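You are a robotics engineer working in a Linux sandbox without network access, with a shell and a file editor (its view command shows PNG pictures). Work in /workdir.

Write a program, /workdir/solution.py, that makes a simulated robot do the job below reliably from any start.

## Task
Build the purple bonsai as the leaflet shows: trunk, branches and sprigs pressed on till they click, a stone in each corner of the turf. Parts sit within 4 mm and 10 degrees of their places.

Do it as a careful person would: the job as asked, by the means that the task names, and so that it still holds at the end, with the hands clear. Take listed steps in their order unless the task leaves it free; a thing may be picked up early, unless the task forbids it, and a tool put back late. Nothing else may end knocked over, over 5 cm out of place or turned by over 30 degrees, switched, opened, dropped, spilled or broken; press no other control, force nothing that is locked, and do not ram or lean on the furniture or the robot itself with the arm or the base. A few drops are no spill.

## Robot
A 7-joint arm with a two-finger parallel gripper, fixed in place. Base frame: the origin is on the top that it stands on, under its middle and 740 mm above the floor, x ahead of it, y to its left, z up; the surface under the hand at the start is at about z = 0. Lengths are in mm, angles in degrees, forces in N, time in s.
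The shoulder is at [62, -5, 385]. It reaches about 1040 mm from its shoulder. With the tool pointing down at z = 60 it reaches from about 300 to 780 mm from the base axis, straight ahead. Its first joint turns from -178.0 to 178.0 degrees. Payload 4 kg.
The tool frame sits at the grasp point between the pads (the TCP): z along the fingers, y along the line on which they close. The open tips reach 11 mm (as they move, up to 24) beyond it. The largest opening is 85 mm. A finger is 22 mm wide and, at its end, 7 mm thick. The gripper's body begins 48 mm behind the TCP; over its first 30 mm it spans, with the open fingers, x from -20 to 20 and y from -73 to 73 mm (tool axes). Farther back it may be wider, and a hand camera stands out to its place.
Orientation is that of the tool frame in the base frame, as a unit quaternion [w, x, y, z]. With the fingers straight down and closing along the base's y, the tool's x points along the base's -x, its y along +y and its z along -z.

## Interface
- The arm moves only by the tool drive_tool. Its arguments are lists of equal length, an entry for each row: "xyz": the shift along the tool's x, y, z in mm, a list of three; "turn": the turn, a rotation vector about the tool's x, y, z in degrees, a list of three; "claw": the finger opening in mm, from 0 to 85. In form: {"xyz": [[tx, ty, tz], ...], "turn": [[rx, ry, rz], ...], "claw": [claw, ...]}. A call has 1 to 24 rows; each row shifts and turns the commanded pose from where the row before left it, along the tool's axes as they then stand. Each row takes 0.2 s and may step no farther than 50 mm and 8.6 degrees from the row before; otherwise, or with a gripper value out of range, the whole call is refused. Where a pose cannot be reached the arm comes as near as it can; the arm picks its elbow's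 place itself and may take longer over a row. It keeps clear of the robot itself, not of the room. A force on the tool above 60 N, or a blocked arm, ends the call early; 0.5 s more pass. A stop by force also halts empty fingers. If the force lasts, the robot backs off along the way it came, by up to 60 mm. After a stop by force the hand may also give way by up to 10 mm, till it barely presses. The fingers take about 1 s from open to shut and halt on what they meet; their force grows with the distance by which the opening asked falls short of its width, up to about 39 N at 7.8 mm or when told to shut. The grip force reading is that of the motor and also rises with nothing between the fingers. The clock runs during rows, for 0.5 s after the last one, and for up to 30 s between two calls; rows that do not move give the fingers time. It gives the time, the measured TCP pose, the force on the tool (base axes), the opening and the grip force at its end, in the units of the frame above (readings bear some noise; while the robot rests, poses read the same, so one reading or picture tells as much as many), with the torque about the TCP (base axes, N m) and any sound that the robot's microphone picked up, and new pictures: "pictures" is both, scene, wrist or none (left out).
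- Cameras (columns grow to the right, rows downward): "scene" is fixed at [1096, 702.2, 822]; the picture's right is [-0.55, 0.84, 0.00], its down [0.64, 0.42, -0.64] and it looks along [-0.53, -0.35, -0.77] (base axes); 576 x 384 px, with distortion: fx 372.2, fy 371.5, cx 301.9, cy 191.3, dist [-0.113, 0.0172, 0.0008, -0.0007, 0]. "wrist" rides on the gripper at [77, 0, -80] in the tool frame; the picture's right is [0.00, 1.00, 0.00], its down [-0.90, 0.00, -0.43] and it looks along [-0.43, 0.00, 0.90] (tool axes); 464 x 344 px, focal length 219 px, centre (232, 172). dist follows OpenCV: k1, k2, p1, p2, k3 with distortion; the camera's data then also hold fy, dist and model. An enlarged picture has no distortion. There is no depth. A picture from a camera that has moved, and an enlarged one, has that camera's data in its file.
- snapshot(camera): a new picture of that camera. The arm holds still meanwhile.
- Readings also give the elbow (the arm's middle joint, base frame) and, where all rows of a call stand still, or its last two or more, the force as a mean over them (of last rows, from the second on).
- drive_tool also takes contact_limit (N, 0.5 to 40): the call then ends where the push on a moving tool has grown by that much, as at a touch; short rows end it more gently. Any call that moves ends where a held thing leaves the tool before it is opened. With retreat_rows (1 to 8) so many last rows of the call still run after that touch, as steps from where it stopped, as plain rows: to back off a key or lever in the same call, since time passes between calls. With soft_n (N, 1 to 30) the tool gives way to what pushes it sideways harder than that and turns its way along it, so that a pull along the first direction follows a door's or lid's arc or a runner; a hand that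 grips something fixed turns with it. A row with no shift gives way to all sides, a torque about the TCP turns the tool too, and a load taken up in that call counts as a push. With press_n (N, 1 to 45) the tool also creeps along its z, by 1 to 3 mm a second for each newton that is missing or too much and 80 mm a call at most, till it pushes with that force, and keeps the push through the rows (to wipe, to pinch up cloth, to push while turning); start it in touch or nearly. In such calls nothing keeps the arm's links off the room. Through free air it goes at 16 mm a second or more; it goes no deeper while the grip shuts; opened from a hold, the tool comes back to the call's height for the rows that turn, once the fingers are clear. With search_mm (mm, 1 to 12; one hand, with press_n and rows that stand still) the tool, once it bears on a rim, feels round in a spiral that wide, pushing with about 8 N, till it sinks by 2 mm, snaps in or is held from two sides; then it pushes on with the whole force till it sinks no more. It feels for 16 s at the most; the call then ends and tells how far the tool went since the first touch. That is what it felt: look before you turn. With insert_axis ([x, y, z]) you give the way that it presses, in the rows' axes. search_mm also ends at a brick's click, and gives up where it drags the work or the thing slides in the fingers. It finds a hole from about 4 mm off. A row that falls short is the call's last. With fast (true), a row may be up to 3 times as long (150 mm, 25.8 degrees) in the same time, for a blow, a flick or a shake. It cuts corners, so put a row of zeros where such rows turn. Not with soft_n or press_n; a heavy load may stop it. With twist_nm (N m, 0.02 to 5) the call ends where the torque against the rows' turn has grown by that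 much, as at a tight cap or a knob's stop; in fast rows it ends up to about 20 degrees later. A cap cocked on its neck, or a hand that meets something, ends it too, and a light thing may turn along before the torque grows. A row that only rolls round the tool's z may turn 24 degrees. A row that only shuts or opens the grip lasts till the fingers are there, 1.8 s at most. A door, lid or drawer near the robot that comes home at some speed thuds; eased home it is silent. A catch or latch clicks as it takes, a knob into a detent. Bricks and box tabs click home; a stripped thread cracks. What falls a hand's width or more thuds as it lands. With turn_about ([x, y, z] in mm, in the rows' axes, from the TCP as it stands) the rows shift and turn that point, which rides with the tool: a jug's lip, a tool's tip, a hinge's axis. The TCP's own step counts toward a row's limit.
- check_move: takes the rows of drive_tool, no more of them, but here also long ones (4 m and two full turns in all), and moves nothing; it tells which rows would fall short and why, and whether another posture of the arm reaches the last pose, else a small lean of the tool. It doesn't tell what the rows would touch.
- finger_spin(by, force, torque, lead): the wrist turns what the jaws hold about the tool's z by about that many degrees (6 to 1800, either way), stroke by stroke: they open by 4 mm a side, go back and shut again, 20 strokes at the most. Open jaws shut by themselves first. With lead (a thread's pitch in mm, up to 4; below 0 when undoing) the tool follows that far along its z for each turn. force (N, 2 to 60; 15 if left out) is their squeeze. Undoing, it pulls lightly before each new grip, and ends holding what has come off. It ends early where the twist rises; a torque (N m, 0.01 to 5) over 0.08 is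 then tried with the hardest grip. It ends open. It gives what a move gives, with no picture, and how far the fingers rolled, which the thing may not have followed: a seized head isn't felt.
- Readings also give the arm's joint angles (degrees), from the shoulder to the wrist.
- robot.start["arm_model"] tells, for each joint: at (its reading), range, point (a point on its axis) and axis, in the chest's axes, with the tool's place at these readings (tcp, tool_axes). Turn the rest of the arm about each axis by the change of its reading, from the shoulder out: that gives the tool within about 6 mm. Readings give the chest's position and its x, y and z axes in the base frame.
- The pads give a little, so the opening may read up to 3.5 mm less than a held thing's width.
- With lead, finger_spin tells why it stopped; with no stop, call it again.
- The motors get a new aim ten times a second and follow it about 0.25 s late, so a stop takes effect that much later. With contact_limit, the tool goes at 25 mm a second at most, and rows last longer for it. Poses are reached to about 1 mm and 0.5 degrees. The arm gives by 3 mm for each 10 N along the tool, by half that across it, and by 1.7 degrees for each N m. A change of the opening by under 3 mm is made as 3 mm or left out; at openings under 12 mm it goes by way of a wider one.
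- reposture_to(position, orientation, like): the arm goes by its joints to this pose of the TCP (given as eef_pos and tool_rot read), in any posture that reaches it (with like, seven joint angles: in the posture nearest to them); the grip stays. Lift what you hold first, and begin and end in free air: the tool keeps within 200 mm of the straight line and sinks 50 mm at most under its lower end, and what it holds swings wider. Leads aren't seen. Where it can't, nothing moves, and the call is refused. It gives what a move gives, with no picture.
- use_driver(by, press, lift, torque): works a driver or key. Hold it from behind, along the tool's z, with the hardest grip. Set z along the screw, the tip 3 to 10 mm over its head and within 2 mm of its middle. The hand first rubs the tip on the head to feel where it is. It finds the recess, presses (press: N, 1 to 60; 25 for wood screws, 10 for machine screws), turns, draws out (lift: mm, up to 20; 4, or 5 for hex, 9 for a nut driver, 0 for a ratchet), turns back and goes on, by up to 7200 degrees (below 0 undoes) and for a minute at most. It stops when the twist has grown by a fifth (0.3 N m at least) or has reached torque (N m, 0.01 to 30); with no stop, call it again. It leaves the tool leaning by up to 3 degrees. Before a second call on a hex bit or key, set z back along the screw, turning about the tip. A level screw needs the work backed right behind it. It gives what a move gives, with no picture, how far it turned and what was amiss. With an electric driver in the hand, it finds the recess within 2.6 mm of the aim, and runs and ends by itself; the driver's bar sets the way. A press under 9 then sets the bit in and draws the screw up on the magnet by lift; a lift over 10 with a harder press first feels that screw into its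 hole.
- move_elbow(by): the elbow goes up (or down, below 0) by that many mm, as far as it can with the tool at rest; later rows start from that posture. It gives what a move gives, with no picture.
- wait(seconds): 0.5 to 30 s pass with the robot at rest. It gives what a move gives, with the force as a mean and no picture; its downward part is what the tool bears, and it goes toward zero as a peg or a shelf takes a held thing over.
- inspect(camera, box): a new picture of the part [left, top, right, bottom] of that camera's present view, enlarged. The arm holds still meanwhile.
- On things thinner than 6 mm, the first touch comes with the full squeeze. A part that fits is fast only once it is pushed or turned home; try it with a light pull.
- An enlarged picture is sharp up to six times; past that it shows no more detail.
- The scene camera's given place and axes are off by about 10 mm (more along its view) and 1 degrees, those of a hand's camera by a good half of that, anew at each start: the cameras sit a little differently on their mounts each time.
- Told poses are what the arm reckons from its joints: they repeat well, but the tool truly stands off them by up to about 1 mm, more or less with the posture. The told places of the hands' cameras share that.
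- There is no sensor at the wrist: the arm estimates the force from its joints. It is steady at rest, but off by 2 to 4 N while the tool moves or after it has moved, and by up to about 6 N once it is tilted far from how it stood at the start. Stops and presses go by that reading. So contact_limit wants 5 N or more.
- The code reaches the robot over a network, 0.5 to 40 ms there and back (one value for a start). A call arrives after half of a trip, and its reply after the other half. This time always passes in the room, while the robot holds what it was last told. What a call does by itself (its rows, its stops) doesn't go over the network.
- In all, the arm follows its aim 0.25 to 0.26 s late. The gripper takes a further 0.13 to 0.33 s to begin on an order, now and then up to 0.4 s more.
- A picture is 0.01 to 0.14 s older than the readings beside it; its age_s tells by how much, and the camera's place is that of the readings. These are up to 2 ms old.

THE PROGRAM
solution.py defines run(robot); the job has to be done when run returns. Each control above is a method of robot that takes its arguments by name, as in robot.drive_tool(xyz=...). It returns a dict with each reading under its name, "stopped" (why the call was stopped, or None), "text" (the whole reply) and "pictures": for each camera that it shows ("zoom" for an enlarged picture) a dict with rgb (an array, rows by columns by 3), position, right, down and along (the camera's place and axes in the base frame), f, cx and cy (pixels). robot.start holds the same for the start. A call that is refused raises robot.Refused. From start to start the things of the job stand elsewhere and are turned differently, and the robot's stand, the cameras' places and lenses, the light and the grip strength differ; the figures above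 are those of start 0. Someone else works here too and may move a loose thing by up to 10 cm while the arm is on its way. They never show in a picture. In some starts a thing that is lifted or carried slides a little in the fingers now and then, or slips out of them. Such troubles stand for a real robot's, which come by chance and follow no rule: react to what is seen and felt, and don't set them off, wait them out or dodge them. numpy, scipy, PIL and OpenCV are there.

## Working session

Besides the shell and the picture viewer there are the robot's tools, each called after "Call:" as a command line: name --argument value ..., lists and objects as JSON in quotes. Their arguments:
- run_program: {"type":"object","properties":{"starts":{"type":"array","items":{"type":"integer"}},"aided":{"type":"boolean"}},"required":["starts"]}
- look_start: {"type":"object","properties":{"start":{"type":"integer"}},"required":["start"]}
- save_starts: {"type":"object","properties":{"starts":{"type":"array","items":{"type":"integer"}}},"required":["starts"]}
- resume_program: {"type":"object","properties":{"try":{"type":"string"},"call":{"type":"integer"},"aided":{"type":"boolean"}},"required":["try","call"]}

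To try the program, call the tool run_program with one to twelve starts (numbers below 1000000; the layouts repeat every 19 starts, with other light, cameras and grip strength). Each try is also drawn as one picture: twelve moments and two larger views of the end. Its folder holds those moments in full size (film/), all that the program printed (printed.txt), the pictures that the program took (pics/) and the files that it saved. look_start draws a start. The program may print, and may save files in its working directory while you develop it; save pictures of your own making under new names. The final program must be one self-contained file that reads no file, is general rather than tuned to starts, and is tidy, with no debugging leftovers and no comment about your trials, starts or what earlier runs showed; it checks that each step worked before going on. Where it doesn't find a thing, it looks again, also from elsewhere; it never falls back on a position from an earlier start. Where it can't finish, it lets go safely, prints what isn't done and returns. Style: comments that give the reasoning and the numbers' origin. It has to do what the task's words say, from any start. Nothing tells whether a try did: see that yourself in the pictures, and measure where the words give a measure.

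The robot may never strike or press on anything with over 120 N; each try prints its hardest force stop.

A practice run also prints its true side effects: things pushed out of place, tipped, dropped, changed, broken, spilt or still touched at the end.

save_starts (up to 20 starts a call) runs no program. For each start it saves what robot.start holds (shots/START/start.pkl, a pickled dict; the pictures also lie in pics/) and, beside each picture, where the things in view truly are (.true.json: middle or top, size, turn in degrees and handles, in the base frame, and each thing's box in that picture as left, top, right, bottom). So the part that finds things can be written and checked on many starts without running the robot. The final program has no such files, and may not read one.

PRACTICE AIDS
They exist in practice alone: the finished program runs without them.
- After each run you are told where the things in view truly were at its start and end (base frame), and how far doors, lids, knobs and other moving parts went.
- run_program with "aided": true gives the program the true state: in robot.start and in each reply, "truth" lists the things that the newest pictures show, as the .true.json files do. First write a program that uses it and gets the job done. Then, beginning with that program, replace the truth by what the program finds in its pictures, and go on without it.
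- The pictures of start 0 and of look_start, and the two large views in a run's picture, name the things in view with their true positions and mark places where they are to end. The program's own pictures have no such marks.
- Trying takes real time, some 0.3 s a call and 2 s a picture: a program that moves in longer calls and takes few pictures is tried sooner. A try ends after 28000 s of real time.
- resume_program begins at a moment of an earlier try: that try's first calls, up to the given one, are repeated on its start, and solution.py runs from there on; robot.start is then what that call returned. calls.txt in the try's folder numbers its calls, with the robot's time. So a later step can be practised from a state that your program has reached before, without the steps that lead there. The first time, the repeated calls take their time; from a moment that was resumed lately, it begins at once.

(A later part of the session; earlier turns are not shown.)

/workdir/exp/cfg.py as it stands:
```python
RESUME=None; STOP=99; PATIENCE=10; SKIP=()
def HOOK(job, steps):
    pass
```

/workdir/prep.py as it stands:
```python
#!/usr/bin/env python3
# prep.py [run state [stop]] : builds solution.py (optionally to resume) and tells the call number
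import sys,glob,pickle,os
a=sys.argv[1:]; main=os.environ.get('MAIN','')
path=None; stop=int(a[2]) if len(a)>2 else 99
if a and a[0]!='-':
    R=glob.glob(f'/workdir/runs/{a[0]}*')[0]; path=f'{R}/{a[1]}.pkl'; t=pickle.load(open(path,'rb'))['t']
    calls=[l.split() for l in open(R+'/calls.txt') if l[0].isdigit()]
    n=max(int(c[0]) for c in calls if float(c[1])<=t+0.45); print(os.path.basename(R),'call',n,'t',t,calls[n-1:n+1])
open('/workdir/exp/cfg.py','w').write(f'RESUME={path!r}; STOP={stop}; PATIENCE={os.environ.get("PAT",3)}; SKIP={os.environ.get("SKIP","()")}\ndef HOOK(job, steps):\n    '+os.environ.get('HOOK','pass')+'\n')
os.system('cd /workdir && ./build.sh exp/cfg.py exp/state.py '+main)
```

```bash
cd /workdir && sed -n 236,310p src/80_bench.py; cat tmp/t46.py; cat tmp/t41.py; cat tmp/t17.py
```

```text
        if self.counted:
            self.follow_planter([*near, *far])
        leaflet = Body(LEAFLET, self.leaflet, (10, 10, 0.1, 0.1, 0.1, 2))
        fit([leaflet], [view.behind([screen_of([POT], self.planter.pose)]) for view in [*views, *near, *far]], (15, 10, 6, 4, 3, 2))
        log("leaflet match", leaflet.match, (leaflet.pose - self.leaflet)[:3, 3])  # DEV
        self.leaflet, self.surveyed = leaflet.pose, True
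        places = block(np.arange(100, 550, 20), np.arange(100, 450, 20), [0])  # each board is on its own half of the table
        boards = [find_board(kind, self.screened(some), apply(self.table, places * [side, 1, 1]))
                  for kind, some, side in zip(BOARDS, (near, far), (1, -1))]
        self.boards, self.loose = [board for board in boards if board], []
        self.take_stock([*views, *near, *far], apply(self.table, [0, 300, 0]), 800, ALL_KINDS)
        if self.built and sum(thing.kind is SPRIG for thing in self.loose + self.built) < SPRIG_COUNT:
            self.search_tree()
        self.stock_in_doubt, self.counted = False, len(self.loose) + len(self.built)

    def search_tree(self):
        """A sprig that has dropped may be caught between the twigs."""
        DEV["tag"] = "tree"  # DEV
        views = self.look_round(apply(self.planter.pose, [0, 0, 170]), 330, 170, 3, (55, 42, 30))
        places = apply(self.planter.pose, block(np.arange(-150, 130, 7), np.arange(-80, 140, 7), np.arange(TURF + 33, 260, 33)))
        views = [view.behind(self.loose) for view in self.screened(views)]
        self.loose += [part for part in find_sprigs(views, places)
                       if not any(norm(part.middle - other.middle) < 25 for other in self.tree())]

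    def places(self, middle, radius):
        """A fine grid of points on the table, the boards and the turf, and which of them are in the planter."""
        places = around(middle * [1, 1, 0], radius, 7)
        on_leaflet, in_planter = apply(inv(self.leaflet), places), np.abs(apply(inv(self.planter.pose), places))
        inside = np.all(in_planter < [100, 55, 9], 1)
        free = inside | np.any(in_planter > [112, 67, 9], 1)
        free &= (self.to_edge(places) > -12) & (norm(places - middle * [1, 1, 0]) < radius)
        free &= (np.abs(on_leaflet[:, 0]) > 212) | (on_leaflet[:, 1] < -5)
        for board in self.boards:
            places[np.all(np.abs(apply(inv(board.pose), places)) <= board.kind.core[-1], 1), 2] = BOARD_TOP
        places[inside, 2] = TURF
        return places[free], inside[free]

    def is_phantom(self, part):
        """The rim's corners and the steel peg look like stones, but no stone's middle gets within 10 mm of them."""
        place = apply(inv(self.planter.pose), part.middle)[:2]
        clear = np.all(np.abs(place) < [95, 51]) and norm(place - TRUNK_SEAT[:2, 3]) > 17
        return part.kind is STONE and self.in_planter(part.middle) and not clear

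    def take_stock(self, views, middle, radius, kinds):
        """Finds the loose parts of these kinds round a point. They replace those that were thought to be there."""
        places, inside = self.places(middle, radius)
        outer, inner = self.screened(views), self.screened(views, pot=False)
        found, turf_too = [], bool(self.counted and inside.any())  # it is bare at first
        for kind, finder in ((SPRIG, find_sprigs), (STONE, find_stones)):
            if kind in kinds:
                found += finder(outer, places[~inside]) + (finder(inner, places[inside]) if turf_too else [])
        elsewhere = self.built + [part for part in self.loose if norm((part.middle - middle)[:2]) > radius + 60]
        black = []
        for some, level in [(outer, 0), (inner, TURF)][:1 + turf_too]:
            settled = elsewhere + [part for part in share_out(black) if part.match > 0.5]
            wanted = [kind for kind in BLACK_KINDS if kind in kinds and all(part.kind is not kind for part in settled)]
            black += find_black_parts(wanted, some, level, lambda p: (self.to_edge(p) > 0) & (norm((p - middle)[:, :2]) < radius + 60)
                                      & (self.in_planter(p, 40) | (level == 0))) if wanted else []
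        found, black = ([part for part in parts if not any(overlap(part, other) for other in self.tree())] for parts in (found, black))
        found = [part for part in found if not self.is_phantom(part)] + share_out(black)

        def outdated(old):
            in_sight = sum(view.probe("open", ring(old.middle, 12, 6)).min() > 0.5 for view in outer) >= 2
            return (any(new.kind is old.kind and (old.kind in BLACK_KINDS or new.is_at(old)) for new in found)
                    or old.kind in kinds and in_sight and norm((old.middle - middle)[:2]) < radius - 25)

        self.loose = [old for old in self.loose if not outdated(old)] + found
        for part in found:
            part.views = inner if part.middle[2] > TURF else outer
        log("stock", [(p.kind.name[:5], *p.middle.round().astype(int).tolist(), round(float(angle_between(p.pose[:3, 2], UP)))) for p in found], len(self.loose))  # DEV
        return found


import sys; sys.path.insert(0,'/workdir')
from dev import *
for R in sorted(glob.glob('/workdir/runs/03[78]_*'))[int(sys.argv[1])::2]:
    name=os.path.basename(R); V=resumed(name); job,steps=loadjob(name,'bench'); old=list(job.loose); job.loose=[]
    first=next(k for k,t in enumerate(V.tags) if t=='locate')
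    views=[V[k+1] for k in range(1,first) if V.tags[k] in('near','far')]
    for v in views: v.pose=v.tool@job.arm.mount
    for k in range(first):
        if V.tags[k]=='scene' and V.tags[k-1]=='scene': V[k+1].pose=job.arm.scene.pose; views.append(V[k+1])
    job.counted=18; t=time.time()
    f=job.take_stock(views,apply(job.table,[0,300,0]),800,[STONE])
    T=[np.array(t['centre']) for t in truth(int(name.split('start')[1])) if 'stone' in t['name']]
    print(name,' '.join(('ok' if min(norm(p.middle-t) for t in T)<12 else 'IN%s'%apply(inv(job.planter.pose),p.middle)[:2].round() if job.in_planter(p.middle) else 'OUT')+':%.2f/%d'%(p.match,p.seen) for p in f),flush=True)
import sys; sys.path.insert(0,'/workdir')
from dev import *
import re
# finder on the trunk standing on its peg, from the views of its check
for R in sorted(glob.glob('/workdir/runs/03[78]_*'))[int(sys.argv[1])::2]:
    name=os.path.basename(R); V=resumed(name); L=open(R+'/log.txt').read().splitlines(); pics=[]
    for l in L:
        m=re.search(r'picture (\d+) after',l)
        if m: pics.append(int(m[1]))
        if 'STATE done4' in l: break
    job,steps=loadjob(name,'done4'); views=[V[p] for p in pics[-2:]]; job.built.remove(steps[4]); T=job.planter.pose@steps[4].seat; t=time.time()
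    f=job.take_stock(views,apply(T,TRUNK.middle),150,[TRUNK])
    print(name,[(np.round(gap(p.pose,T),1),round(p.match,2)) for p in f],'%.1f s'%(time.time()-t),flush=True)
from dev import *
job,steps=loadjob('031_start34','done7')
t=time.time()
for s in steps[8:10]:
    part,c=job.choose(s); print(s.name,np.sort(c)[[0,50,100]],time.time()-t)
job,steps=loadjob('030_start2','held14')
s=[s for s in steps if s not in job.built][0]; print(s.name)
goals=job.planter.pose@s.seat@s.ways; ob=job.obstacles(); tools=goals@inv(job.held.pose)
cost,q=rate_grips(job.kin,ob,tools,np.full(len(tools),42),5,job.arm.joints,-2); print(cost.round(1)); print(job.blindness(tools,q,goals[0],ob).round(1))
```

```bash
cd /workdir && (timeout 550 python tmp/t46.py 0 > tmp/o0.txt 2>&1 & timeout 550 python tmp/t46.py 1 > tmp/o1.txt 2>&1; wait); cat tmp/o0.txt tmp/o1.txt
```

```text
037_start53 ok:0.91/44 ok:0.91/44 ok:0.78/45 ok:0.78/40 OUT:0.33/30
037_start61 ok:0.81/47 ok:0.85/40 ok:0.56/41 ok:0.64/36
037_start70 ok:0.71/38 ok:0.78/32 ok:0.78/45 ok:0.84/32
038_start62 ok:0.69/42 ok:0.52/29 ok:0.88/42 ok:0.67/42
038_start76 ok:0.91/44 ok:0.85/40 ok:0.34/41 ok:0.75/28
038_start79 ok:0.82/50 ok:0.84/51 ok:0.86/37 ok:1.00/13
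037_start56 ok:0.88/49 ok:0.90/48 ok:0.70/23 ok:0.91/22
037_start67 ok:0.83/48 ok:0.82/34 ok:0.82/38 ok:0.57/23
037_start73 ok:0.90/41 ok:0.49/41 ok:0.85/52 ok:0.74/31
038_start72 ok:0.95/41 ok:0.72/46 ok:0.64/39 ok:0.91/22
038_start78 ok:0.63/35 ok:0.97/39 ok:0.50/20 ok:0.77/35
038_start89 ok:0.88/43 ok:0.90/31 ok:0.80/41 ok:0.64/39
```

```bash
cd /workdir && (timeout 550 python tmp/t41.py 0 > tmp/o0.txt 2>&1 & timeout 550 python tmp/t41.py 1 > tmp/o1.txt 2>&1; wait); cat tmp/o0.txt tmp/o1.txt; python tmp/t17.py | head -5; cat src/05_dev.py exp/state.py
```

```text
037_start53 [(array([0.7, 0.6]), np.float64(0.58))] 2.6 s
037_start61 [(array([0.2, 0.1]), np.float64(0.59))] 2.4 s
037_start70 [(array([0.5, 0.8]), np.float64(0.51))] 2.1 s
038_start62 [(array([1.5, 0.1]), np.float64(0.57))] 1.8 s
038_start76 [(array([0.4, 0.4]), np.float64(0.59))] 2.5 s
038_start79 [(array([0.6, 0.3]), np.float64(0.5))] 2.8 s
037_start56 [(array([1.6, 0.6]), np.float64(0.49))] 2.8 s
037_start67 [(array([0.5, 1. ]), np.float64(0.54))] 2.0 s
037_start73 [(array([3.3, 1.1]), np.float64(0.49))] 2.5 s
038_start72 [(array([0.9, 0.7]), np.float64(0.58))] 1.8 s
038_start78 [(array([1. , 0.6]), np.float64(0.57))] 2.1 s
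038_start89 [(array([3.3, 0.4]), np.float64(0.5))] 2.5 s
sprig 1 on the forked branch [0.54 0.79 1.13] 0.4889552593231201
sprig 2 on the forked branch [0.52 0.69 0.85] 0.9477734565734863
sprig 3 on the long branch
[inf inf inf inf inf inf inf inf inf inf inf inf inf inf inf inf inf inf inf inf inf inf inf inf inf 6.9 inf inf inf inf inf inf inf inf inf inf inf inf inf inf inf inf
 inf inf inf inf inf inf inf inf inf inf inf inf 1.7 1.6 4.2 4.4 inf inf inf inf inf inf inf inf inf inf inf inf inf inf]
import pickle, time, sys, traceback  # DEV
np.set_printoptions(precision=1, suppress=True, linewidth=200)  # DEV
DEV = dict(file=None, views=[], tag="", robot=None, t0=time.time())  # DEV
def log(*a):  # DEV
    if DEV["robot"] is None: return  # DEV
    if DEV["file"] is None: DEV["file"] = open("log.txt", "w")  # DEV
    print("%4d" % (time.time() - DEV["t0"]), *a, file=DEV["file"], flush=True)  # DEV
def brief(r):  # DEV
    known = ("t:", "eef_pos", "tool_rot", "ft_force", "mean force", "moment", "grip", "joint angles", "elbow", "chest")  # DEV
    extra = " | ".join(l for l in r["text"].splitlines() if not l.startswith(known))  # DEV
    return "t%.0f %s F%s w%.1f %s" % (r["t"], r["eef_pos"], r["ft_force"], r["grip_width"], extra[:330])  # DEV
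def keep(view, picture, arm):  # DEV
    view.number = len(DEV["views"]) + 1  # DEV
    DEV["views"].append(dict({k: v for k, v in picture.items() if k != "rgb"}, tool=None if view.fixed else view.tool, pose=view.pose, opening=arm.opening, q=arm.joints, arm_tool=arm.tool, tag=DEV["tag"], sum=int(picture["rgb"].sum())))  # DEV
    log("picture", view.number, DEV["tag"], "f%d" % picture["f"])  # DEV
def save(name, thing):  # DEV
    pickle.dump(thing, open(name + ".pkl", "wb"))  # DEV
def note_truth(part, tool=np.eye(4)):  # DEV
    things = DEV.get("truth") or []  # DEV
    things = things["things"] if isinstance(things, dict) else things  # DEV
    T = tool @ part.pose  # DEV
    centre = {"sprig": (0, 0, 30), "stone": (0, 0, 10), "trunk": (1, 17, 89), "long branch": (48, -1, 37), "short branch": (39.5, 0, 36), "forked branch": (34, 0, 37)}[part.kind.name]  # DEV
    mine = apply(T, centre)  # DEV
    near = [t for t in things if part.kind.name in t["name"]]  # DEV
    if near: t = min(near, key=lambda t: norm(t["centre"] - mine)); log("   truth", t["centre"], t["yaw"], t["tilt"], "err", mine - t["centre"], "az %.0f tilt %.0f" % (azimuth_of(T[:3, 0]), angle_between(T[:3, 2], UP)))  # DEV
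KINDS = {k.name: k for k in (PLANTER, STONE, SPRIG, *BLACK_KINDS, *BOARDS)}
def dump(job, name):
    a = job.arm
    P = lambda p: (p.kind.name, p.pose)
    save(name, dict(table=job.table, leaflet=job.leaflet, planter=job.planter.pose, gains=a.gains, mount=a.mount, scene=a.scene.pose, cal=a.scene_is_calibrated, aim=a.aim, claw=a.claw,
        boards=[P(p) for p in job.boards], loose=[P(p) for p in job.loose], built=[(s.name, s.measured) for s in job.built], slack=[s.name for s in job.built if not s.fast], counted=job.counted, new=1,
        held=None if job.held is None else (*P(job.held), job.held.width), t=a.reading["t"], reading={k: v for k, v in a.reading.items() if k not in ("truth", "pictures")}, start={k: v for k, v in DEV["start"].items() if k != "truth"}))
    log("STATE", name, "t", a.reading["t"])
def load(robot, path, steps):
    S = pickle.load(open(path, "rb"))
    now = robot.start
    class R:
        start = S["start"]
    job = Job(R); a = job.arm; a.robot = robot; a.reading = now; DEV["start"] = S["start"]
    if "joint angles" not in now: a.call("wait", seconds=0.5)
    a.mount, a.scene.pose, a.scene_is_calibrated, a.aim, a.claw = S["mount"], S["scene"], S["cal"], S["aim"], S["claw"]
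    a.gains = S.get("gains", a.gains)
    job.table, job.leaflet, job.surveyed = S["table"], S["leaflet"], True
    job.planter = Part(PLANTER, S["planter"], play=(15, 15, 0.5, 0.05, 0.05, 5))
    job.boards = [Part(KINDS[k], T) for k, T in S["boards"]]; job.loose = [Part(KINDS[k], T) for k, T in S["loose"]]
    for name, seat in S["built"]:
        s = [s for s in steps if s.name == name][0]; s.measured = seat if "new" in S else None; job.built.append(s); s.fast = name not in S.get("slack", ())
    job.counted = S.get("counted", 18)
    if S["held"]:
        k, T, w = S["held"]; job.held = Part(KINDS[k], T, (1.2, 1.0, 1.2, 3, 6, 3)); job.held.held, job.held.width = True, w
        if k == "sprig": job.held.shape = sprig_shape(min(a.opening / 40, 1))
    return job
class Resumed:
    def __init__(s, robot): s.real, s.start = robot, pickle.load(open(RESUME, "rb"))["start"]
```

```bash
cd /workdir && PAT=10 ./prep.py - - && cat src/60_arm.py
```

```text
2862 solution.py
# ---------------------------------------------------------------- driving the arm

GIVE = 0.33  # mm for each N: the least that arm, pads and part give together, so making way by this never overshoots


class Arm:
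    """The robot's controls, with what has to be remembered between calls."""

    def __init__(self, robot):
        self.robot, self.reading = robot, robot.start
        self.kin = Kinematics(robot.start)
        self.aim = self.tool  # rows count from the commanded pose, not from the measured one
        self.claw = 85.0
        self.mount = NOMINAL_MOUNT
        scene, self.wrist = (robot.start["pictures"][camera] for camera in ("scene", "wrist"))
        self.gains = dict(scene=colour_gains(scene["rgb"].reshape(-1, 3)), wrist=np.ones(3))  # table and wall are both of wood
        self.scene = View(dict(scene, gains=self.gains["scene"]), robot_body(self.kin, self.joints, self.opening), self.tool)
        self.settled, self.scene_is_calibrated = True, False
        self.clicks = 0  # how many snaps the microphone has heard

    @property
    def tool(self):
        w, x, y, z = self.reading["tool_rot"]
        return pose(self.reading["eef_pos"], Rotation.from_quat([x, y, z, w]).as_matrix())

    @property
    def joints(self):
        return np.array(self.reading["joint angles"], float)

    @property
    def opening(self):
        return float(self.reading["grip_width"])

    @property
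    def force(self):
        return np.array(self.reading["ft_force"], float)

    def call(self, control, **arguments):
        try:
            self.reading = getattr(self.robot, control)(**arguments)
        except self.robot.Refused as refusal:
            raise NoWay(f"{control} was refused: {refusal}") from None
        self.settled = False
        DEV["cpu"] = time.process_time()  # DEV
        self.listen(self.reading)
        log(control, {k: v for k, v in arguments.items() if k not in ("xyz", "turn", "claw", "like", "orientation", "position")}, "->", brief(self.reading))  # DEV
        return self.reading["stopped"]

    def listen(self, reply):
        heard = [line for line in reply["text"].splitlines() if line.startswith("heard")]
        self.clicks += sum(line.count("snap") + line.count("click") for line in heard)

    def drive(self, poses, **options):
        """Rows through these poses. Returns why the call was stopped, or None."""
        steps = inv(np.array([self.aim, *poses[:-1]])) @ np.array(poses)
        stopped = self.call("drive_tool", xyz=steps[:, :3, 3].tolist(), turn=rotvec(steps[:, :3, :3]).tolist(),
                            claw=[self.claw] * len(poses), **options)
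        self.aim = self.tool if stopped or "press_n" in options or gap(self.tool, poses[-1])[0] > 6 else poses[-1]
        return stopped

    def line(self, target, step=25.0, **options):
        """Straight to a pose, ending with a still row in which the arm catches up."""
        distance, angle = gap(self.aim, target)
        count = int(np.clip(np.ceil(max(distance / step, angle / 6)), 1, 23))
        return self.drive([between(self.aim, target, k / count) for k in range(1, count + 1)] + [target], **options)

    def glide(self, target, step=25.0):
        """A straight move that should meet nothing."""
        stopped = self.line(target, step)
        if stopped or gap(self.tool, target)[0] > 6:
            raise Trouble(f"a straight move fell short ({stopped})")
        self.settled = True

    def push(self, force, aside=0.0):
        """Pushes straight down."""
        self.drive([shifted(self.aim, aside)] * 4, press_n=force, insert_axis=(-self.aim[2, :3]).tolist())

    def press(self, forces, clicks, floor):
        """Presses harder and harder till a new click is heard, or till the tool is so low that the fingers must be
        sliding (which it returns), and takes the load off again. Under load the arm does not give straight: a third
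        of a push goes sideways and would cock the part, so it makes way for that."""
        before, given = self.force, np.zeros(3)
        for force in forces:
            if self.clicks == clicks and self.tool[2, 3] > floor:
                aside = GIVE * (self.force - before) * [1, 1, 0]
                self.push(force, aside)
                given += aside
                log("pressed", force, "%.1f" % (self.tool[2, 3] - floor), given)  # DEV
        sunk = self.tool[2, 3] <= floor
        for _ in range(4):
            if self.force[2] > 6:
                self.drive([shifted(self.aim, GIVE * self.force[2] * UP - 0.6 * given)] * 2)
                self.aim, given = self.tool, 0.4 * given
        return sunk

    def grip(self, opening):
        opening = float(np.clip(opening, 0, 85))
        if opening != self.claw:
            self.claw = opening
            self.drive([self.aim])

    def rest(self):
        if not self.settled:
            self.call("wait", seconds=0.5)
            self.settled = True

    def follow(self, route):
        """Goes through postures in short hops. On a long one the robot may choose a way of its own, which takes no
        account of the room."""
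        for goal in route:
            start = self.joints
            hops = int(max(np.abs(goal - start) @ JOINT_WEIGHT / 70, np.abs(goal - start).max() / 45)) + 1
            for share in np.arange(1, hops + 1) / hops:
                self.hop(start + share * (goal - start))
        if gap(self.tool, self.aim)[0] > 10:
            self.aim = self.tool
            raise Trouble("the arm did not arrive")

    def hop(self, q, splits=2):
        target = self.kin.forward(q)
        x, y, z, w = Rotation.from_matrix(target[:3, :3]).as_quat().tolist()
        t0, q0 = self.reading["t"] + time.process_time() - DEV.get("cpu", 0), self.joints  # DEV
        try:
            stopped = self.call("reposture_to", position=target[:3, 3].tolist(), orientation=[w, x, y, z], like=q.tolist())
        except NoWay:  # as a rule, only because the wrist passes through its straight posture
            log("   REFUSED hop", q0, q)  # DEV
            if splits == 0:
                raise
            self.hop((self.joints + q) / 2, splits - 1)
            return self.hop(q, splits - 1)
        log("   dq", (self.joints - q).round(), "dt %.1f" % (self.reading["t"] - t0), q0.round(), q.round())  # DEV
        self.aim = target
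        if stopped or gap(self.tool, target)[0] > 40:  # stretched out, it ends up to 20 mm off with nothing in its way
            self.aim = self.tool
            raise Trouble(f"the arm was stopped on its way ({stopped or 'it met something'})")

    def camera(self):
        """The hand camera as it stands, without a new picture."""
        return View(self.wrist, hand_body(self.opening), self.tool, self.mount)

    def look(self, at=None, radius=None, camera="wrist"):
        """A new picture: the whole view, or enlarged to show a ball of this radius round a point."""
        self.rest()
        whole = self.camera() if camera == "wrist" else self.scene
        if at is None or not whole.shows(at):
            reply = self.robot.snapshot(camera=camera)
        else:
            middle, depth = whole.project(at)
            share = np.clip(2 * radius * whole.focal[1] / depth / whole.size[1], 1 / 6, 1)
            corner = np.clip(middle - share * whole.size / 2, 0, (1 - share) * whole.size)
            reply = self.robot.inspect(camera=camera, box=[*corner.tolist(), *(corner + share * whole.size).tolist()])
        self.listen(reply)
        self.reading = dict(self.reading, t=reply.get("t", self.reading["t"])); DEV["cpu"] = time.process_time()  # DEV
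        picture = dict(reply["pictures"].get("zoom") or reply["pictures"][camera], gains=self.gains[camera])
        DEV["truth"] = reply.get("truth")  # DEV
        if camera == "wrist":
            view = View(picture, hand_body(self.opening), self.tool, self.mount)
        else:
            view = View(picture, robot_body(self.kin, self.joints, self.opening), self.tool)
            view.pose = self.scene.pose
        keep(view, picture, self)  # DEV
        return view
```

Call:
run_program --starts '[101,120]'

```text
start 101: the program ran to its end; ended at 1847 s after 1171 calls; force stops 0; side effects: none; picture: runs/040_start101/film.png
truly, at the start (base frame, mm): tree planter middle [537.0, -198.0, 41.0], turned 135.0 degrees; marble stone middle [496.0, -11.0, 10.0], turned 170.0 degrees; marble stone middle [641.0, -94.0, 10.0], turned 35.0 degrees; marble stone middle [407.0, -282.0, 10.0], turned 3.0 degrees; marble stone middle [588.0, -54.0, 10.0], turned 151.0 degrees; wrapped trunk middle [813.0, -563.0, 43.0], turned -160.0 degrees; long branch middle [815.0, -431.0, 50.0], turned 125.0 degrees; short branch middle [905.0, -298.0, 33.0], turned 167.0 degrees; forked branch middle [607.0, -412.0, 25.0], turned 12.0 degrees; round sprig middle [401.0, -97.0, 21.0], turned 109.0 degrees; round sprig middle [544.0, 57.0, 21.0], turned -31.0 degrees; round sprig middle [426.0, 243.0, 21.0], turned 59.0 degrees; round sprig middle [443.0, 47.0, 35.0], turned -13.0 degrees; round sprig middle [363.0, 260.0, 21.0], turned 161.0 degrees; round sprig middle [226.0, -81.0, 21.0], turned 80.0 degrees; round sprig middle [322.0, 6.0, 36.0], turned -40.0 degrees
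truly, at the end (base frame, mm): tree planter middle [538.0, -198.0, 41.0], turned 135.0 degrees; marble stone middle [460.0, -169.0, 66.0], turned 133.0 degrees; marble stone middle [614.0, -226.0, 66.0], turned 131.0 degrees; marble stone middle [566.0, -274.0, 66.0], turned 136.0 degrees; marble stone middle [508.0, -123.0, 66.0], turned 137.0 degrees; wrapped trunk middle [532.0, -216.0, 153.0], turned 135.0 degrees; long branch middle [606.0, -267.0, 163.0], turned 135.0 degrees; short branch middle [487.0, -147.0, 182.0], turned 135.0 degrees; forked branch middle [493.0, -261.0, 203.0], turned 135.0 degrees; round sprig middle [461.0, -170.0, 237.0], turned 72.0 degrees; round sprig middle [456.0, -116.0, 218.0], turned 35.0 degrees; round sprig middle [466.0, -288.0, 240.0], turned 105.0 degrees; round sprig middle [520.0, -277.0, 255.0], turned 114.0 degrees; round sprig middle [643.0, -304.0, 201.0], turned 122.0 degrees; round sprig middle [474.0, -236.0, 259.0], turned 1.0 degrees; round sprig middle [585.0, -294.0, 219.0], turned -178.0 degrees
0 left, 1 mishaps

start 120: the program ran to its end; ended at 1915 s after 1190 calls; force stops 0; side effects: none; picture: runs/040_start120/film.png
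truly, at the start (base frame, mm): tree planter middle [537.0, -198.0, 41.0], turned 135.0 degrees; marble stone middle [496.0, -11.0, 10.0], turned 170.0 degrees; marble stone middle [641.0, -94.0, 10.0], turned 35.0 degrees; marble stone middle [407.0, -282.0, 10.0], turned 3.0 degrees; marble stone middle [588.0, -54.0, 10.0], turned 151.0 degrees; wrapped trunk middle [813.0, -563.0, 43.0], turned -160.0 degrees; long branch middle [815.0, -431.0, 50.0], turned 125.0 degrees; short branch middle [905.0, -298.0, 33.0], turned 167.0 degrees; forked branch middle [607.0, -412.0, 25.0], turned 12.0 degrees; round sprig middle [401.0, -97.0, 21.0], turned 109.0 degrees; round sprig middle [544.0, 57.0, 21.0], turned -31.0 degrees; round sprig middle [426.0, 243.0, 21.0], turned 59.0 degrees; round sprig middle [443.0, 47.0, 35.0], turned -13.0 degrees; round sprig middle [363.0, 260.0, 21.0], turned 161.0 degrees; round sprig middle [226.0, -81.0, 21.0], turned 80.0 degrees; round sprig middle [322.0, 6.0, 36.0], turned -40.0 degrees
truly, at the end (base frame, mm): tree planter middle [538.0, -198.0, 41.0], turned 135.0 degrees; marble stone middle [461.0, -170.0, 66.0], turned 135.0 degrees; marble stone middle [615.0, -227.0, 66.0], turned 134.0 degrees; marble stone middle [566.0, -274.0, 66.0], turned 137.0 degrees; marble stone middle [508.0, -123.0, 66.0], turned 136.0 degrees; wrapped trunk middle [531.0, -216.0, 153.0], turned 132.0 degrees; long branch middle [604.0, -270.0, 163.0], turned 132.0 degrees; short branch middle [490.0, -145.0, 182.0], turned 133.0 degrees; forked branch middle [491.0, -258.0, 203.0], turned 133.0 degrees; round sprig middle [460.0, -112.0, 218.0], turned 135.0 degrees; round sprig middle [639.0, -309.0, 201.0], turned 7.0 degrees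; round sprig middle [463.0, -166.0, 237.0], turned 144.0 degrees; round sprig middle [463.0, -284.0, 240.0], turned 70.0 degrees; round sprig middle [514.0, -121.0, 231.0], turned -25.0 degrees; round sprig middle [472.0, -233.0, 259.0], turned -53.0 degrees; round sprig middle [581.0, -296.0, 219.0], turned 177.0 degrees
0 left, 0 mishaps
```

```bash
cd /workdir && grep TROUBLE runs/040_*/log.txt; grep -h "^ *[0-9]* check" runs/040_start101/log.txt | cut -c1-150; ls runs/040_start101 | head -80
```

```text
runs/040_start101/log.txt:1368 TROUBLE the fingers did not get round the sprig
 151 check [-0.6 -0.7  0. ] [-0.  -0.  -3.3] match 0.91 0.70 presence 1.25 base [-0.6  0.1 -0. ]
 201 check [ 0.2 -0.5  0.3] [ 0.  -0.   1.3] match 0.88 0.61 presence 1.17 base [-0.   0.3 -0.2]
 246 check [-0.4  1.5  0. ] [-0.  -0.   1.6] match 0.95 0.77 presence 1.27 base [-0.  -0.6  0. ]
 294 check [1.6 0.  0.2] [ 0.  -0.  -0.2] match 0.88 0.75 presence 1.10 base [ 0.6 -0.1 -0.2]
 376 check [-0.   0.   0.4] [ 0.1 -0.1  0. ] match 0.53 0.90 presence 0.95 base [ 0.   0.  -0.2]
 497 check [-0.2  0.   0.2] [-0.1 -0.  -0. ] match 0.68 0.60 presence 0.98 base [-0.4  0.2 -0.1]
 623 check [ 0.4 -0.2  0.1] [ 0.   0.1 -0.1] match 0.61 0.69 presence 0.88 base [ 0.4 -0.6 -0.1]
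 741 check [-0.6  0.2  0.4] [-0.  -0.   0.1] match 0.64 0.72 presence 0.79 base [ 0.   0.2 -0.2]
1484 check [-0.5 -0.5  0.1] [-0.  -0.  -2.8] match 0.87 0.56 presence 1.15 base [-0.3  0.  -0.1]
1498 check [-0.1 -0.4  0.5] [ 0.1 -0.   0.9] match 0.88 0.62 presence 1.12 base [-0.2  0.7 -0.5]
1509 check [-0.4  1.7  0.5] [ 0.  -0.   2.7] match 0.88 0.73 presence 1.15 base [-0.3 -0.5 -0.4]
1524 check [1.1 0.1 0.2] [-0.  -0.1 -1. ] match 0.72 0.75 presence 1.08 base [-0.2  0.6 -0.1]
bench.pkl
calls.txt
done0.pkl
done1.pkl
done10.pkl
done11.pkl
done12.pkl
done13.pkl
done14.pkl
done15.pkl
done16.pkl
done17.pkl
done2.pkl
done3.pkl
done4.pkl
done5.pkl
done6.pkl
done7.pkl
done8.pkl
done9.pkl
film
film.png
held0.pkl
held1.pkl
held10.pkl
held11.pkl
held12.pkl
held13.pkl
held14.pkl
held15.pkl
held16.pkl
held17.pkl
held2.pkl
held3.pkl
held4.pkl
held5.pkl
held6.pkl
held7.pkl
held8.pkl
held9.pkl
lineup110.pkl
lineup121.pkl
lineup129.pkl
lineup137.pkl
lineup145.pkl
lineup153.pkl
lineup161.pkl
lineup169.pkl
lineup177.pkl
lineup185.pkl
lineup200.pkl
lineup24.pkl
lineup34.pkl
lineup44.pkl
lineup54.pkl
lineup64.pkl
lineup80.pkl
lineup95.pkl
log.txt
pics
printed.txt
set5.pkl
solution.py
trouble0.pkl
views.pkl
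```

View /workdir/runs/040_start101/film.png

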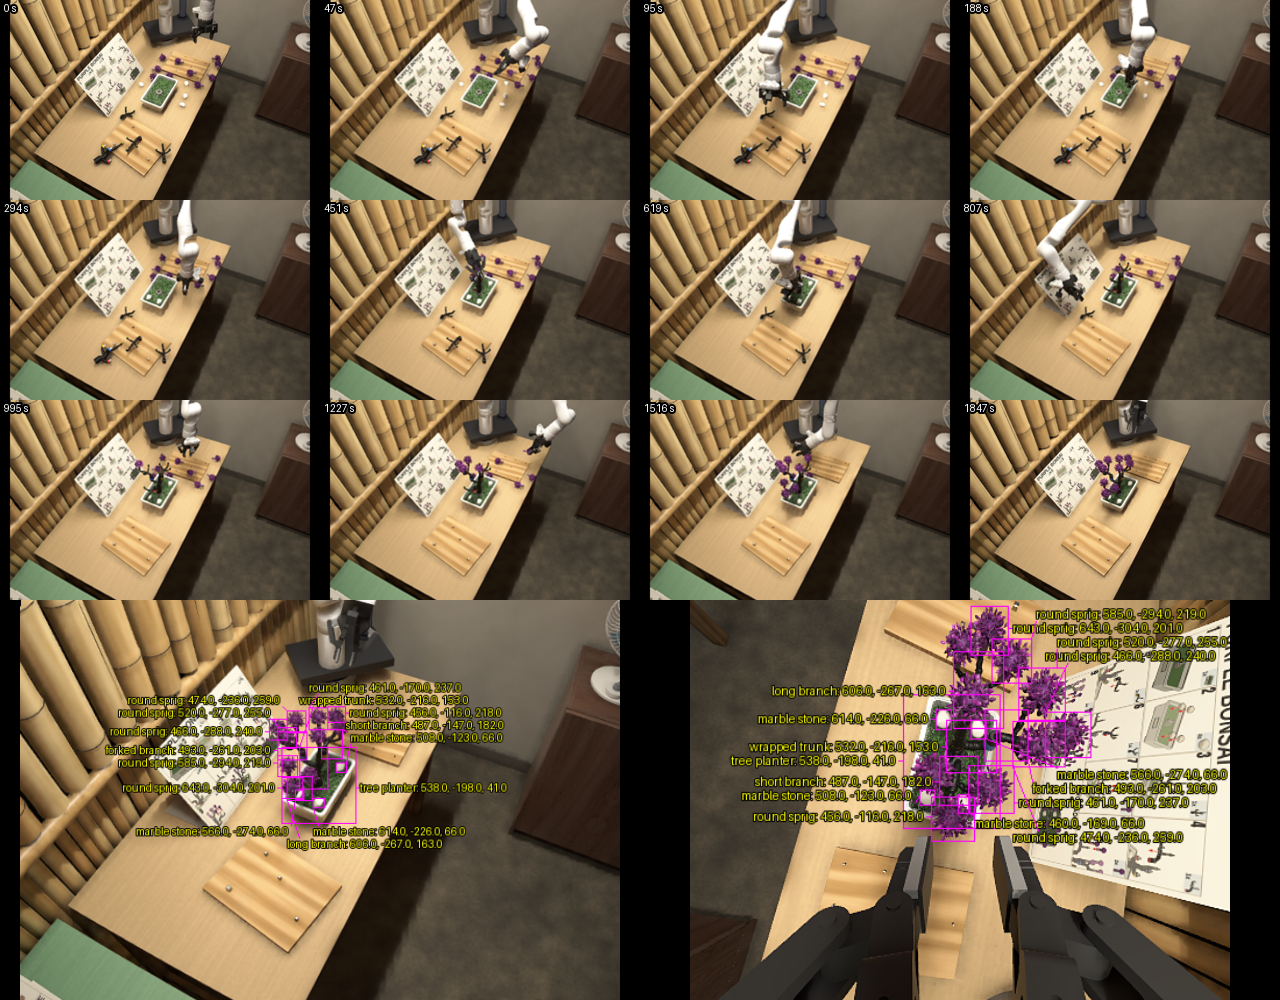

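```bash
cd /workdir && awk '/===== trunk/,/===== long/' runs/040_start120/log.txt | grep -v "reposture_to\|  dq\|picture\|route\|wait " | cut -c1-230 | head -70; for r in runs/03[78]_* runs/040_*; do echo -n "$r: "; awk '/===== trunk/,/STATE done7/' $r/log.txt | grep " check" | sed 's/.*\] \[\(.*\)\] match.*/\1/' | awk '{printf "%s ", $NF}'; echo; done
```

```text
 285 ===== trunk
 286 ranks [5.4]
 300 trunk [(np.float64(1.36), np.float64(0.63), array([ 812., -562.,   44.])), (np.float64(1.33), np.float64(0.61), array([ 812., -561.,   44.]))]
 300 stock [('trunk', 812, -562, 44, 83)] 14
 300 located match 0.61 469
 300 pick 16 seat 632 both 8 best 4.9
 301 drive_tool {} -> t405 [772.1, -496.8, 153.8] F[-0.3, 1.5, -0.3] w32.7 joints allow a turn about the tool's z of: [210.0, -170.0]
 305 grip 1252 cost 4.9 width 21.0 z in part [-0.4 -0.6 -0.7] at [50.4 14.5 94.8] z [ 0.4 -0.5 -0.8]
 306 sharpened 0.5 0.2 match 0.59 669
 307 drive_tool {} -> t414 [750.3, -553.9, 81.2] F[-0.4, 2.1, 0.0] w32.7 joints allow a turn about the tool's z of: [300.0, -70.0]
 308 drive_tool {'contact_limit': 7} -> t416 [764.8, -574.3, 52.2] F[-1.4, 2.1, 0.6] w32.7 joints allow a turn about the tool's z of: [300.0, -60.0]
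 309 drive_tool {} -> t418 [764.9, -574.4, 52.5] F[-0.9, 1.8, 1.0] w20.9 joints allow a turn about the tool's z of: [300.0, -60.0]
 313 drive_tool {'contact_limit': 25} -> t421 [764.5, -573.6, 92.1] F[-0.6, 1.1, -0.6] w20.9 joints allow a turn about the tool's z of: [300.0, -60.0]
 314    in hand tries 1 score 0.66
 314 in hand [-0.3 -1.4 -0.6] [ 0.9 -0.8  0.7] match 0.68 134
 314 STATE held4 t 422.1
 315 watch [-0.4  0.1  0. ] 0.1 match 0.67 122
 315 bring [1.2] 0 False
 326    in hand tries 1 score 0.55
 326 in hand [ 0.4  0.2 -0.4] [-0.5  0.5 -0.4] match 0.56 135
 327 drive_tool {} -> t435 [498.9, -179.1, 183.1] F[0.8, 0.9, 1.3] w20.9 joints allow a turn about the tool's z of: [230.0, -200.0]
 328    registered 0.60 198
 328 line up: held [ 0.3  0.2 -0.2] [-0.4  0.4 -0.2] match 0.56 [122  93] target [-1.1 -0.8 -1.3] match 0.00 [0 0] doubt (3, 1.5) pic 64
 328 aimed [ 0.  0. -0.]
 329 drive_tool {} -> t437 [499.2, -179.2, 178.7] F[1.2, 1.9, 0.6] w20.9 joints allow a turn about the tool's z of: [230.0, -200.0]
 332 drive_tool {'contact_limit': 6} -> t439 [499.3, -178.8, 173.4] F[-0.1, 1.6, 0.5] w20.9 joints allow a turn about the tool's z of: [240.0, -200.0] | stopped in row 8: the force on the tool changed by as much as was asked; the 
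 332 touch at [ 0.2  0.1 15.9]
 333 drive_tool {'press_n': 7, 'insert_axis': [0.7061452871338986, 0.004221998772581795, 0.7080543822228264]} -> t440 [499.5, -178.4, 173.3] F[-1.7, 2.2, 6.8] w20.9 joints allow a turn about the tool's z of: [240.0, -200.0]
 333 pushed to [ 0.4  0.5 15.8]
 335 drive_tool {} -> t442 [499.5, -179.2, 177.2] F[0.1, 1.7, -0.7] w20.9 joints allow a turn about the tool's z of: [230.0, -200.0]
 335 aimed [ 1.5  0.  -0.5]
 336 drive_tool {} -> t443 [500.4, -179.6, 177.9] F[-0.6, 1.7, -0.9] w20.9 joints allow a turn about the tool's z of: [230.0, -200.0]
 338 drive_tool {'contact_limit': 6} -> t446 [500.2, -178.9, 173.2] F[0.0, 2.1, -1.7] w20.9 joints allow a turn about the tool's z of: [240.0, -200.0] | stopped in row 8: the force on the tool changed by as much as was asked; the 
 338 touch at [-0.4  0.  16.1]
 340 drive_tool {'press_n': 7, 'insert_axis': [0.7098665392279089, -0.0014336860227610049, 0.7043347506895987]} -> t447 [500.9, -178.5, 165.4] F[0.4, 1.6, -1.1] w20.9 joints allow a turn about the tool's z of: [240.0, -200.0]
 340 pushed to [0.3 0.4 8.3]
 341 drive_tool {'press_n': 11, 'insert_axis': [0.7111536471185296, -0.0011868345284930248, 0.7030356190221202]} -> t448 [499.8, -178.1, 158.9] F[-5.0, 3.1, 8.8] w20.9 joints allow a turn about the tool's z of: [240.0, -200.0]
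 341 pushed to [-0.8  0.8  1.8]
 343    in hand tries 1 score 0.59
 343 sits True 2.3 1.7
 345 drive_tool {} -> t451 [499.2, -178.6, 159.5] F[1.0, 1.6, -0.2] w25.5 joints allow a turn about the tool's z of: [240.0, -200.0]
 346 drive_tool {} -> t454 [452.0, -191.5, 203.4] F[1.6, 2.1, -2.1] w25.5 joints allow a turn about the tool's z of: [160.0, -190.0]
 347 drive_tool {} -> t455 [451.9, -191.7, 203.4] F[1.6, 1.9, -2.1] w0.0 joints allow a turn about the tool's z of: [160.0, -190.0]
 348 drive_tool {} -> t457 [451.9, -191.7, 203.4] F[1.7, 1.9, -2.0] w30.0 joints allow a turn about the tool's z of: [160.0, -190.0]
 348 STATE set5 t 457.3
 348 presses [1.2 1.2 1.2 1.2] 37
 349 drive_tool {} -> t458 [451.9, -191.7, 203.4] F[1.6, 1.9, -2.1] w12.9 joints allow a turn about the tool's z of: [160.0, -190.0]
 353 drive_tool {} -> t467 [552.9, -197.2, 274.6] F[-0.6, 0.7, 1.1] w12.9 joints allow a turn about the tool's z of: [190.0, -240.0]
 355 drive_tool {'contact_limit': 10} -> t469 [553.4, -197.7, 259.1] F[0.2, 0.7, 1.4] w12.9 joints allow a turn about the tool's z of: [190.0, -240.0]
 355 drive_tool {} -> t470 [553.4, -197.7, 259.1] F[0.3, 0.8, 1.3] w8.0 joints allow a turn about the tool's z of: [190.0, -240.0]
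 356 drive_tool {'press_n': 8, 'insert_axis': [-0.0004030287289710029, -0.00012403289027810796, 0.999999911091839]} -> t472 [553.9, -197.1, 255.0] F[0.7, 0.0, 5.7] w8.0 joints allow a turn about the tool's z of: [190.0, -240.0]
 358 drive_tool {} -> t473 [554.3, -197.3, 255.1] F[0.2, 0.1, 6.2] w4.9 joints allow a turn about the tool's z of: [190.0, -240.0]
 360 drive_tool {'press_n': 8, 'insert_axis': [-0.0010843231282922313, 0.002612778608025192, 0.9999959988076448]} -> t474 [554.1, -197.4, 255.1] F[0.4, 0.3, 7.4] w4.9 joints allow a turn about the tool's z of: [190.0, -240.0]
 360 pressed 8 12.0 [0. 0. 0.]
 361 drive_tool {'press_n': 14, 'insert_axis': [-0.004781386602114613, 0.004141200948274999, 0.9999799941983174]} -> t476 [554.8, -197.2, 254.5] F[0.1, 0.1, 12.6] w4.9 joints allow a turn about the tool's z of: [190.0, -240.0]
 361 pressed 14 11.4 [0.1 0.1 0. ]
 363 drive_tool {'press_n': 20, 'insert_axis': [-0.007394099924378523, 0.003056868150554757, 0.9999679909094183]} -> t477 [553.9, -197.4, 254.0] F[-2.6, 1.2, 19.7] w4.9 joints allow a turn about the tool's z of: [190.0, -240.0] | 
 363 pressed 20 10.9 [0.  0.1 0. ]
 365 drive_tool {} -> t478 [553.9, -197.4, 254.0] F[0.2, 1.3, 10.5] w4.9 joints allow a turn about the tool's z of: [190.0, -240.0]
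 366 drive_tool {} -> t479 [553.9, -197.4, 254.0] F[0.5, 0.9, 4.3] w4.9 joints allow a turn about the tool's z of: [190.0, -240.0]
 367 drive_tool {} -> t481 [553.9, -197.4, 254.0] F[0.9, 0.6, 0.2] w12.9 joints allow a turn about the tool's z of: [190.0, -240.0]
 368 drive_tool {} -> t482 [553.1, -196.6, 321.9] F[0.1, 1.4, -0.5] w12.9 joints allow a turn about the tool's z of: [190.0, -240.0]
 375 check [-0.4 -0.3  0.1] [ 0.1 -0.3 -2.2] match 0.54 0.90 presence 0.95 base [-0.3  0.1  0. ]
 376 tune scene [ 10.6 -11.   -5.4] match 0.61 313
 376 STATE done4 t 492.8
 376 ===== long branch
runs/037_start53: 0.9 -0.5 -0.5 
runs/037_start56: 0.7 -1.2 1. -0. 
runs/037_start61: 0.5 -0.9 -0.3 -0. 
runs/037_start67: 0. -0.7 0.9 -1.7 
runs/037_start70: -0.4 0.1 2.7 0.5 
runs/037_start73: 0.4 -0. -0.2 -0.2 
runs/038_start62: 1. 0. 0.3 0.4 
runs/038_start72: 0.8 -0.9 0.1 0.3 
runs/038_start76: -0.4 -0.2 0.3 -0.2 
runs/038_start78: 0.5 -0. 0.2 -0.6 
runs/038_start79: 0.8 -0.6 -0.2 0.2 
runs/038_start89: 0.1 -0.6 -0.5 0.2 
runs/040_start101: 0. -0. -0.1 0.1 
runs/040_start120: -2.2 -0.5 0.1 0.2 
```

```bash
cd /workdir && for r in runs/03[78]_* runs/040_*; do echo -n "$r: "; awk '/===== trunk/,/STATE done7/' $r/log.txt | grep " check\| presses\|=====" | sed 's/.*check.*\] \[\(.*\)\] match.*/\1/; s/.*presses.*/P/; s/.*=====.*/|/' | awk '{printf "%s ", $NF}'; echo; done; grep -n "presses" -B3 -A22 src/40_parts.py | sed -n 1,140p
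```

```text
runs/037_start53: | P 0.9 | -0.5 | | P -0.5 
runs/037_start56: | P 0.7 | -1.2 | 1. | -0. 
runs/037_start61: | P 0.5 | P -0.9 | -0.3 | -0. 
runs/037_start67: | P 0. | P -0.7 | 0.9 | -1.7 
runs/037_start70: | P -0.4 | 0.1 | 2.7 | 0.5 
runs/037_start73: | P 0.4 | -0. | P -0.2 | -0.2 
runs/038_start62: | 1. | 0. | 0.3 | 0.4 
runs/038_start72: | P 0.8 | P -0.9 | 0.1 | 0.3 
runs/038_start76: | P -0.4 | -0.2 | 0.3 | -0.2 
runs/038_start78: | P 0.5 | -0. | 0.2 | P -0.6 
runs/038_start79: | P 0.8 | -0.6 | P -0.2 | 0.2 
runs/038_start89: | P 0.1 | -0.6 | P -0.5 | 0.2 
runs/040_start101: | P 0. | -0. | -0.1 | 0.1 
runs/040_start120: | P -2.2 | -0.5 | 0.1 | 0.2 
45-    return grips
46-
47-
48:def presses_on(top, width, turns, leans):
49-    """Ways to set the fingertips' lowest edge on a level face, with what stands on it (so wide) between them."""
50-    return [(pose(top, rot(turn * UP) @ rot(180 * EX) @ rot(lean * EY)) @ pose([11 * np.sign(lean), 0, -tip_depth(width)]),
51-             width, abs(lean) / 15) for turn in turns for lean in leans]
52-
53-
54-def columns(rows):
55-    return dict(zip(("tool", "width", "cost"), map(np.array, zip(*rows))))
56-
57-
58-class Kind:
59-    """A sort of part: its look, its bulk, and how to hold it. The `firm` grips serve to put it in its place, the
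60:    `presses` to push it home from above. The `holds` (x, y, z, radius) are where it can be pinched anyhow, to lay
61-    it down another way."""
62-
63:    def __init__(self, name, shape, balls, firm=(), holds=(), presses=(), spare=12, pins=(), core=None, collars=()):
64-        self.name, self.shape, self.balls, self.spare, self.pins = name, shape, np.vstack(balls), spare, pins
65:        self.firm, self.presses, self.holds = columns(firm), columns(presses), np.array(holds, float)
66-        self.core, self.collars = core, dict(collars)
67-        self.middle = (self.balls[:, :3].min(0) + self.balls[:, :3].max(0)) / 2
68-        self.reach = np.max(norm(self.balls[:, :3] - self.middle) + self.balls[:, 3])
69-
70-    @cached_property
71-    def grips(self):
72-        return self.pinches(*self.firm.values())
73-
74-    def pinches(self, tools, widths, costs):
75-        """Those grips that really pinch the part, and whose hand clears it when coming in `spare` mm wider."""
76-        # Limbs are bent and knotty: the pads meet whatever stands out most between them.
77-        x, y, z = apply(inv(tools), self.balls[:, :3]).transpose(2, 0, 1)
78-        tip = tip_depth(widths)[:, None]
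79-        aside = np.hypot(np.maximum(np.abs(x) - 11, 0), np.maximum(np.abs(z - tip + 19) - 19, 0))
80-        between_pads = (aside < self.balls[:, 3]) & (np.abs(y) < widths[:, None] / 2 + 8)
81-        bulge = np.sqrt(np.maximum(self.balls[:, 3] ** 2 - aside ** 2, 0))
82-        high, low = np.where(between_pads, y + bulge, -99).max(1), np.where(between_pads, y - bulge, 99).min(1)
83-        knotty = high - low - widths
84-        tools = tools @ pose(np.outer((high + low) / 2 * (knotty > 1), EY))
85-        free = knotty < (9 if self is STONE else 6)
86-        widths = widths + 3 * np.ceil(np.maximum(knotty - 1, 0) / 3)
87-        for width in np.unique(widths[free]):
--
152-            firm += [(tool, width, cost + 2.0 * (tool[0, 0] > 0))
153-                     for tool, width, cost in grips_on(ball[:3], (after - before)[:3], 12, 2.5 + ball[0] / 30, (8,))]
154-    return Kind(name, Shape(solids + [s for pin in pins for s in twig_solids(*pin)], limbs), balls, firm, holds,
155:                presses_on([2, 0, 25], 13, (0, 180), np.arange(-18, 19, 3)), pins=pins, collars={colour: (0, 0, 5)})
156-
157-
158-# The tops of the trunk's collars, with the heading of the branch that goes on each; and its own pin.
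159-STUBS = {"red": ((-40, 0, 62), 180), "yellow": ((42, 0, 82), 0), "blue": ((-2, 42, 102), 90)}
160-TRUNK_TIP = (0, -12, 166)
161-
162-
163-def trunk_kind():
164-    """It is held by its upper stem, as the planter's rim leaves no room at its foot. Held by a collar, it can only
165-    be set on its peg: a push so far off the axis would jam it."""
166-    solids = [("black", drum(0, 0, 0, 39, 15.5))] + twig_solids(*TRUNK_TIP)
167-    balls = [drum_balls(0, 0, 0, 39, 15.5), twig_balls(*TRUNK_TIP)] + [chain_balls(limb) for limb in TRUNK_LIMBS]
168-    holds = limb_holds(TRUNK_LIMBS) + [(0, 0, z, 15.5) for z in (8, 16, 24, 32)] + [(*(TRUNK_TIP - 3 * UP), 5.5)]
169-    stem = np.array(TRUNK_LIMBS[0])
170-    firm = [grip for k in (7, 10, 11) for grip in grips_on(stem[k, :3], stem[k + 1, :3] - stem[k - 1, :3], round(2 * stem[k, 3]), 0)]
171-    for colour, ((x, y, z), _) in STUBS.items():
172-        solids += [(colour, drum(x, y, z - 7.9, z, 10.45)), ("black", drum(x, y, z - 12.9, z - 7.9, 7.5, 10.05)),
173-                   ("hidden", block((x - 4.3, x + 4.3), (y - 4.3, y + 4.3), (z, z + PEG_LENGTH)))]  # mirrors its surroundings
174-        balls += [drum_balls(x, y, z - 10, z, 10.45), drum_balls(x, y, z, z + PEG_LENGTH, 5)]
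175-        holds += 2 * [(x, y, z - 4, 10.5)] + [(x, y, z + 6, 4.5)]
176-        firm += grips_on([x, y, z - 4], UP, 21, 2.5, depths=(7, 12))
177:    return Kind("trunk", Shape(solids, TRUNK_LIMBS), balls, firm, holds, presses_on(TRUNK_TIP, 5, ALL_ROUND, (-15, 0, 15)),
178-                pins=[TRUNK_TIP], collars={colour: top - 4 * UP for colour, (top, _) in STUBS.items()})
179-
180-
181-CROWN = np.array([0, 0, 43.0])  # the middle of a sprig's crown, which is 42 mm thick and 36 mm long
182-
183-
184-def sprig_shape(squeeze=1.0, bush=1.0):
185-    """The smooth stem is what can be measured; the ragged crown only hides it. A grip flattens the stem too (along y)."""
186-    crown = [ring(CROWN + bush * z * UP, bush * radius, 16) for z, radius in ((-22, 12), (-15, 22), (0, 26), (15, 21), (22, 9))]
187-    return Shape([("lilac", drum(0, 0, 0, 22, 5.9) * [1, squeeze, 1]), ("hidden", drum(0, 0, 21, 28, 6.5, count=12)),
188-                  ("leaves", np.vstack(crown))])
189-
190-
191-def sprig_kind():
192-    # Only a stem that leans toward the hand camera is seen past the crown.
193-    firm = [(tool, width, cost + 2.0 * np.clip(1 + tool[2, 0] / 0.4, 0, 1) + 1.0 * (tool[2, 2] > 0.1))
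194-            for tool, width, cost in grips_on(CROWN, UP, 42, 0, depths=(8, 14))]
195-    return Kind("sprig", sprig_shape(), [drum_balls(0, 0, 24, 60, 21.5), drum_balls(0, 0, 0, 26, 6)], firm,
196-                [(0, 0, 35, 21), (*CROWN, 21), (0, 0, 51, 21), (0, 0, 8, 6)],
197:                presses_on([0, 0, 60], 0, ALL_ROUND, (-40, -20, 0, 20, 40)), spare=14)
198-
199-
200-def stone_kind():
201-    balls = [[x, y, 10, 10] for x in (-7, 0, 7) for y in (-3.3, 3.3)]
202-    # From above, as tilted pads would roll it. Across, it is widest 14 mm up, so the fingertips may stay above its
203-    # middle and clear the rim in a corner of the turf. Along, it is widest in the middle and squirts out of such a grip.
204-    firm = [(pose([0, 0, 10], rot(turn * UP) @ rot(180 * EX) @ rot(lean * EY)) @ pose([0, 0, depth - abs(lean) / 15 - tip_depth(width)]),
205-             width, cost + abs(lean) / 30)
206-            for turns, width, depth, cost in (((0, 180), 27, 2, 0), ((0, 180), 27, -1, 4), ((90, 270), 35, 3.5, 1))
207-            for turn in turns for lean in (-30, -15, 0, 15, 30)]
208-    return Kind("stone", Shape([("stone", STONE_CORNERS)]), [balls], firm, [(0, 0, 10, 13.5)], spare=9)
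209-
210-
211-def rounded(a, b, radius, z):
212-    """The outline of a level rectangle with half sides a and b and round corners."""
213-    return np.vstack([[sx * (a - radius), sy * (b - radius), z] + radius * heading(np.arange(0, 91, 15.0) + 90 * quarter)
214-                      for quarter, (sx, sy) in enumerate([(1, 1), (-1, 1), (-1, -1), (1, -1)])])
215-
216-
217-# The planter's origin is the middle of its foot; its label faces -y, and the peg stands 10 mm left of the middle.
218-TURF, RIM = 56.0, 73.7
219-TRUNK_SEAT = pose([-10, 0, 64.6])
```

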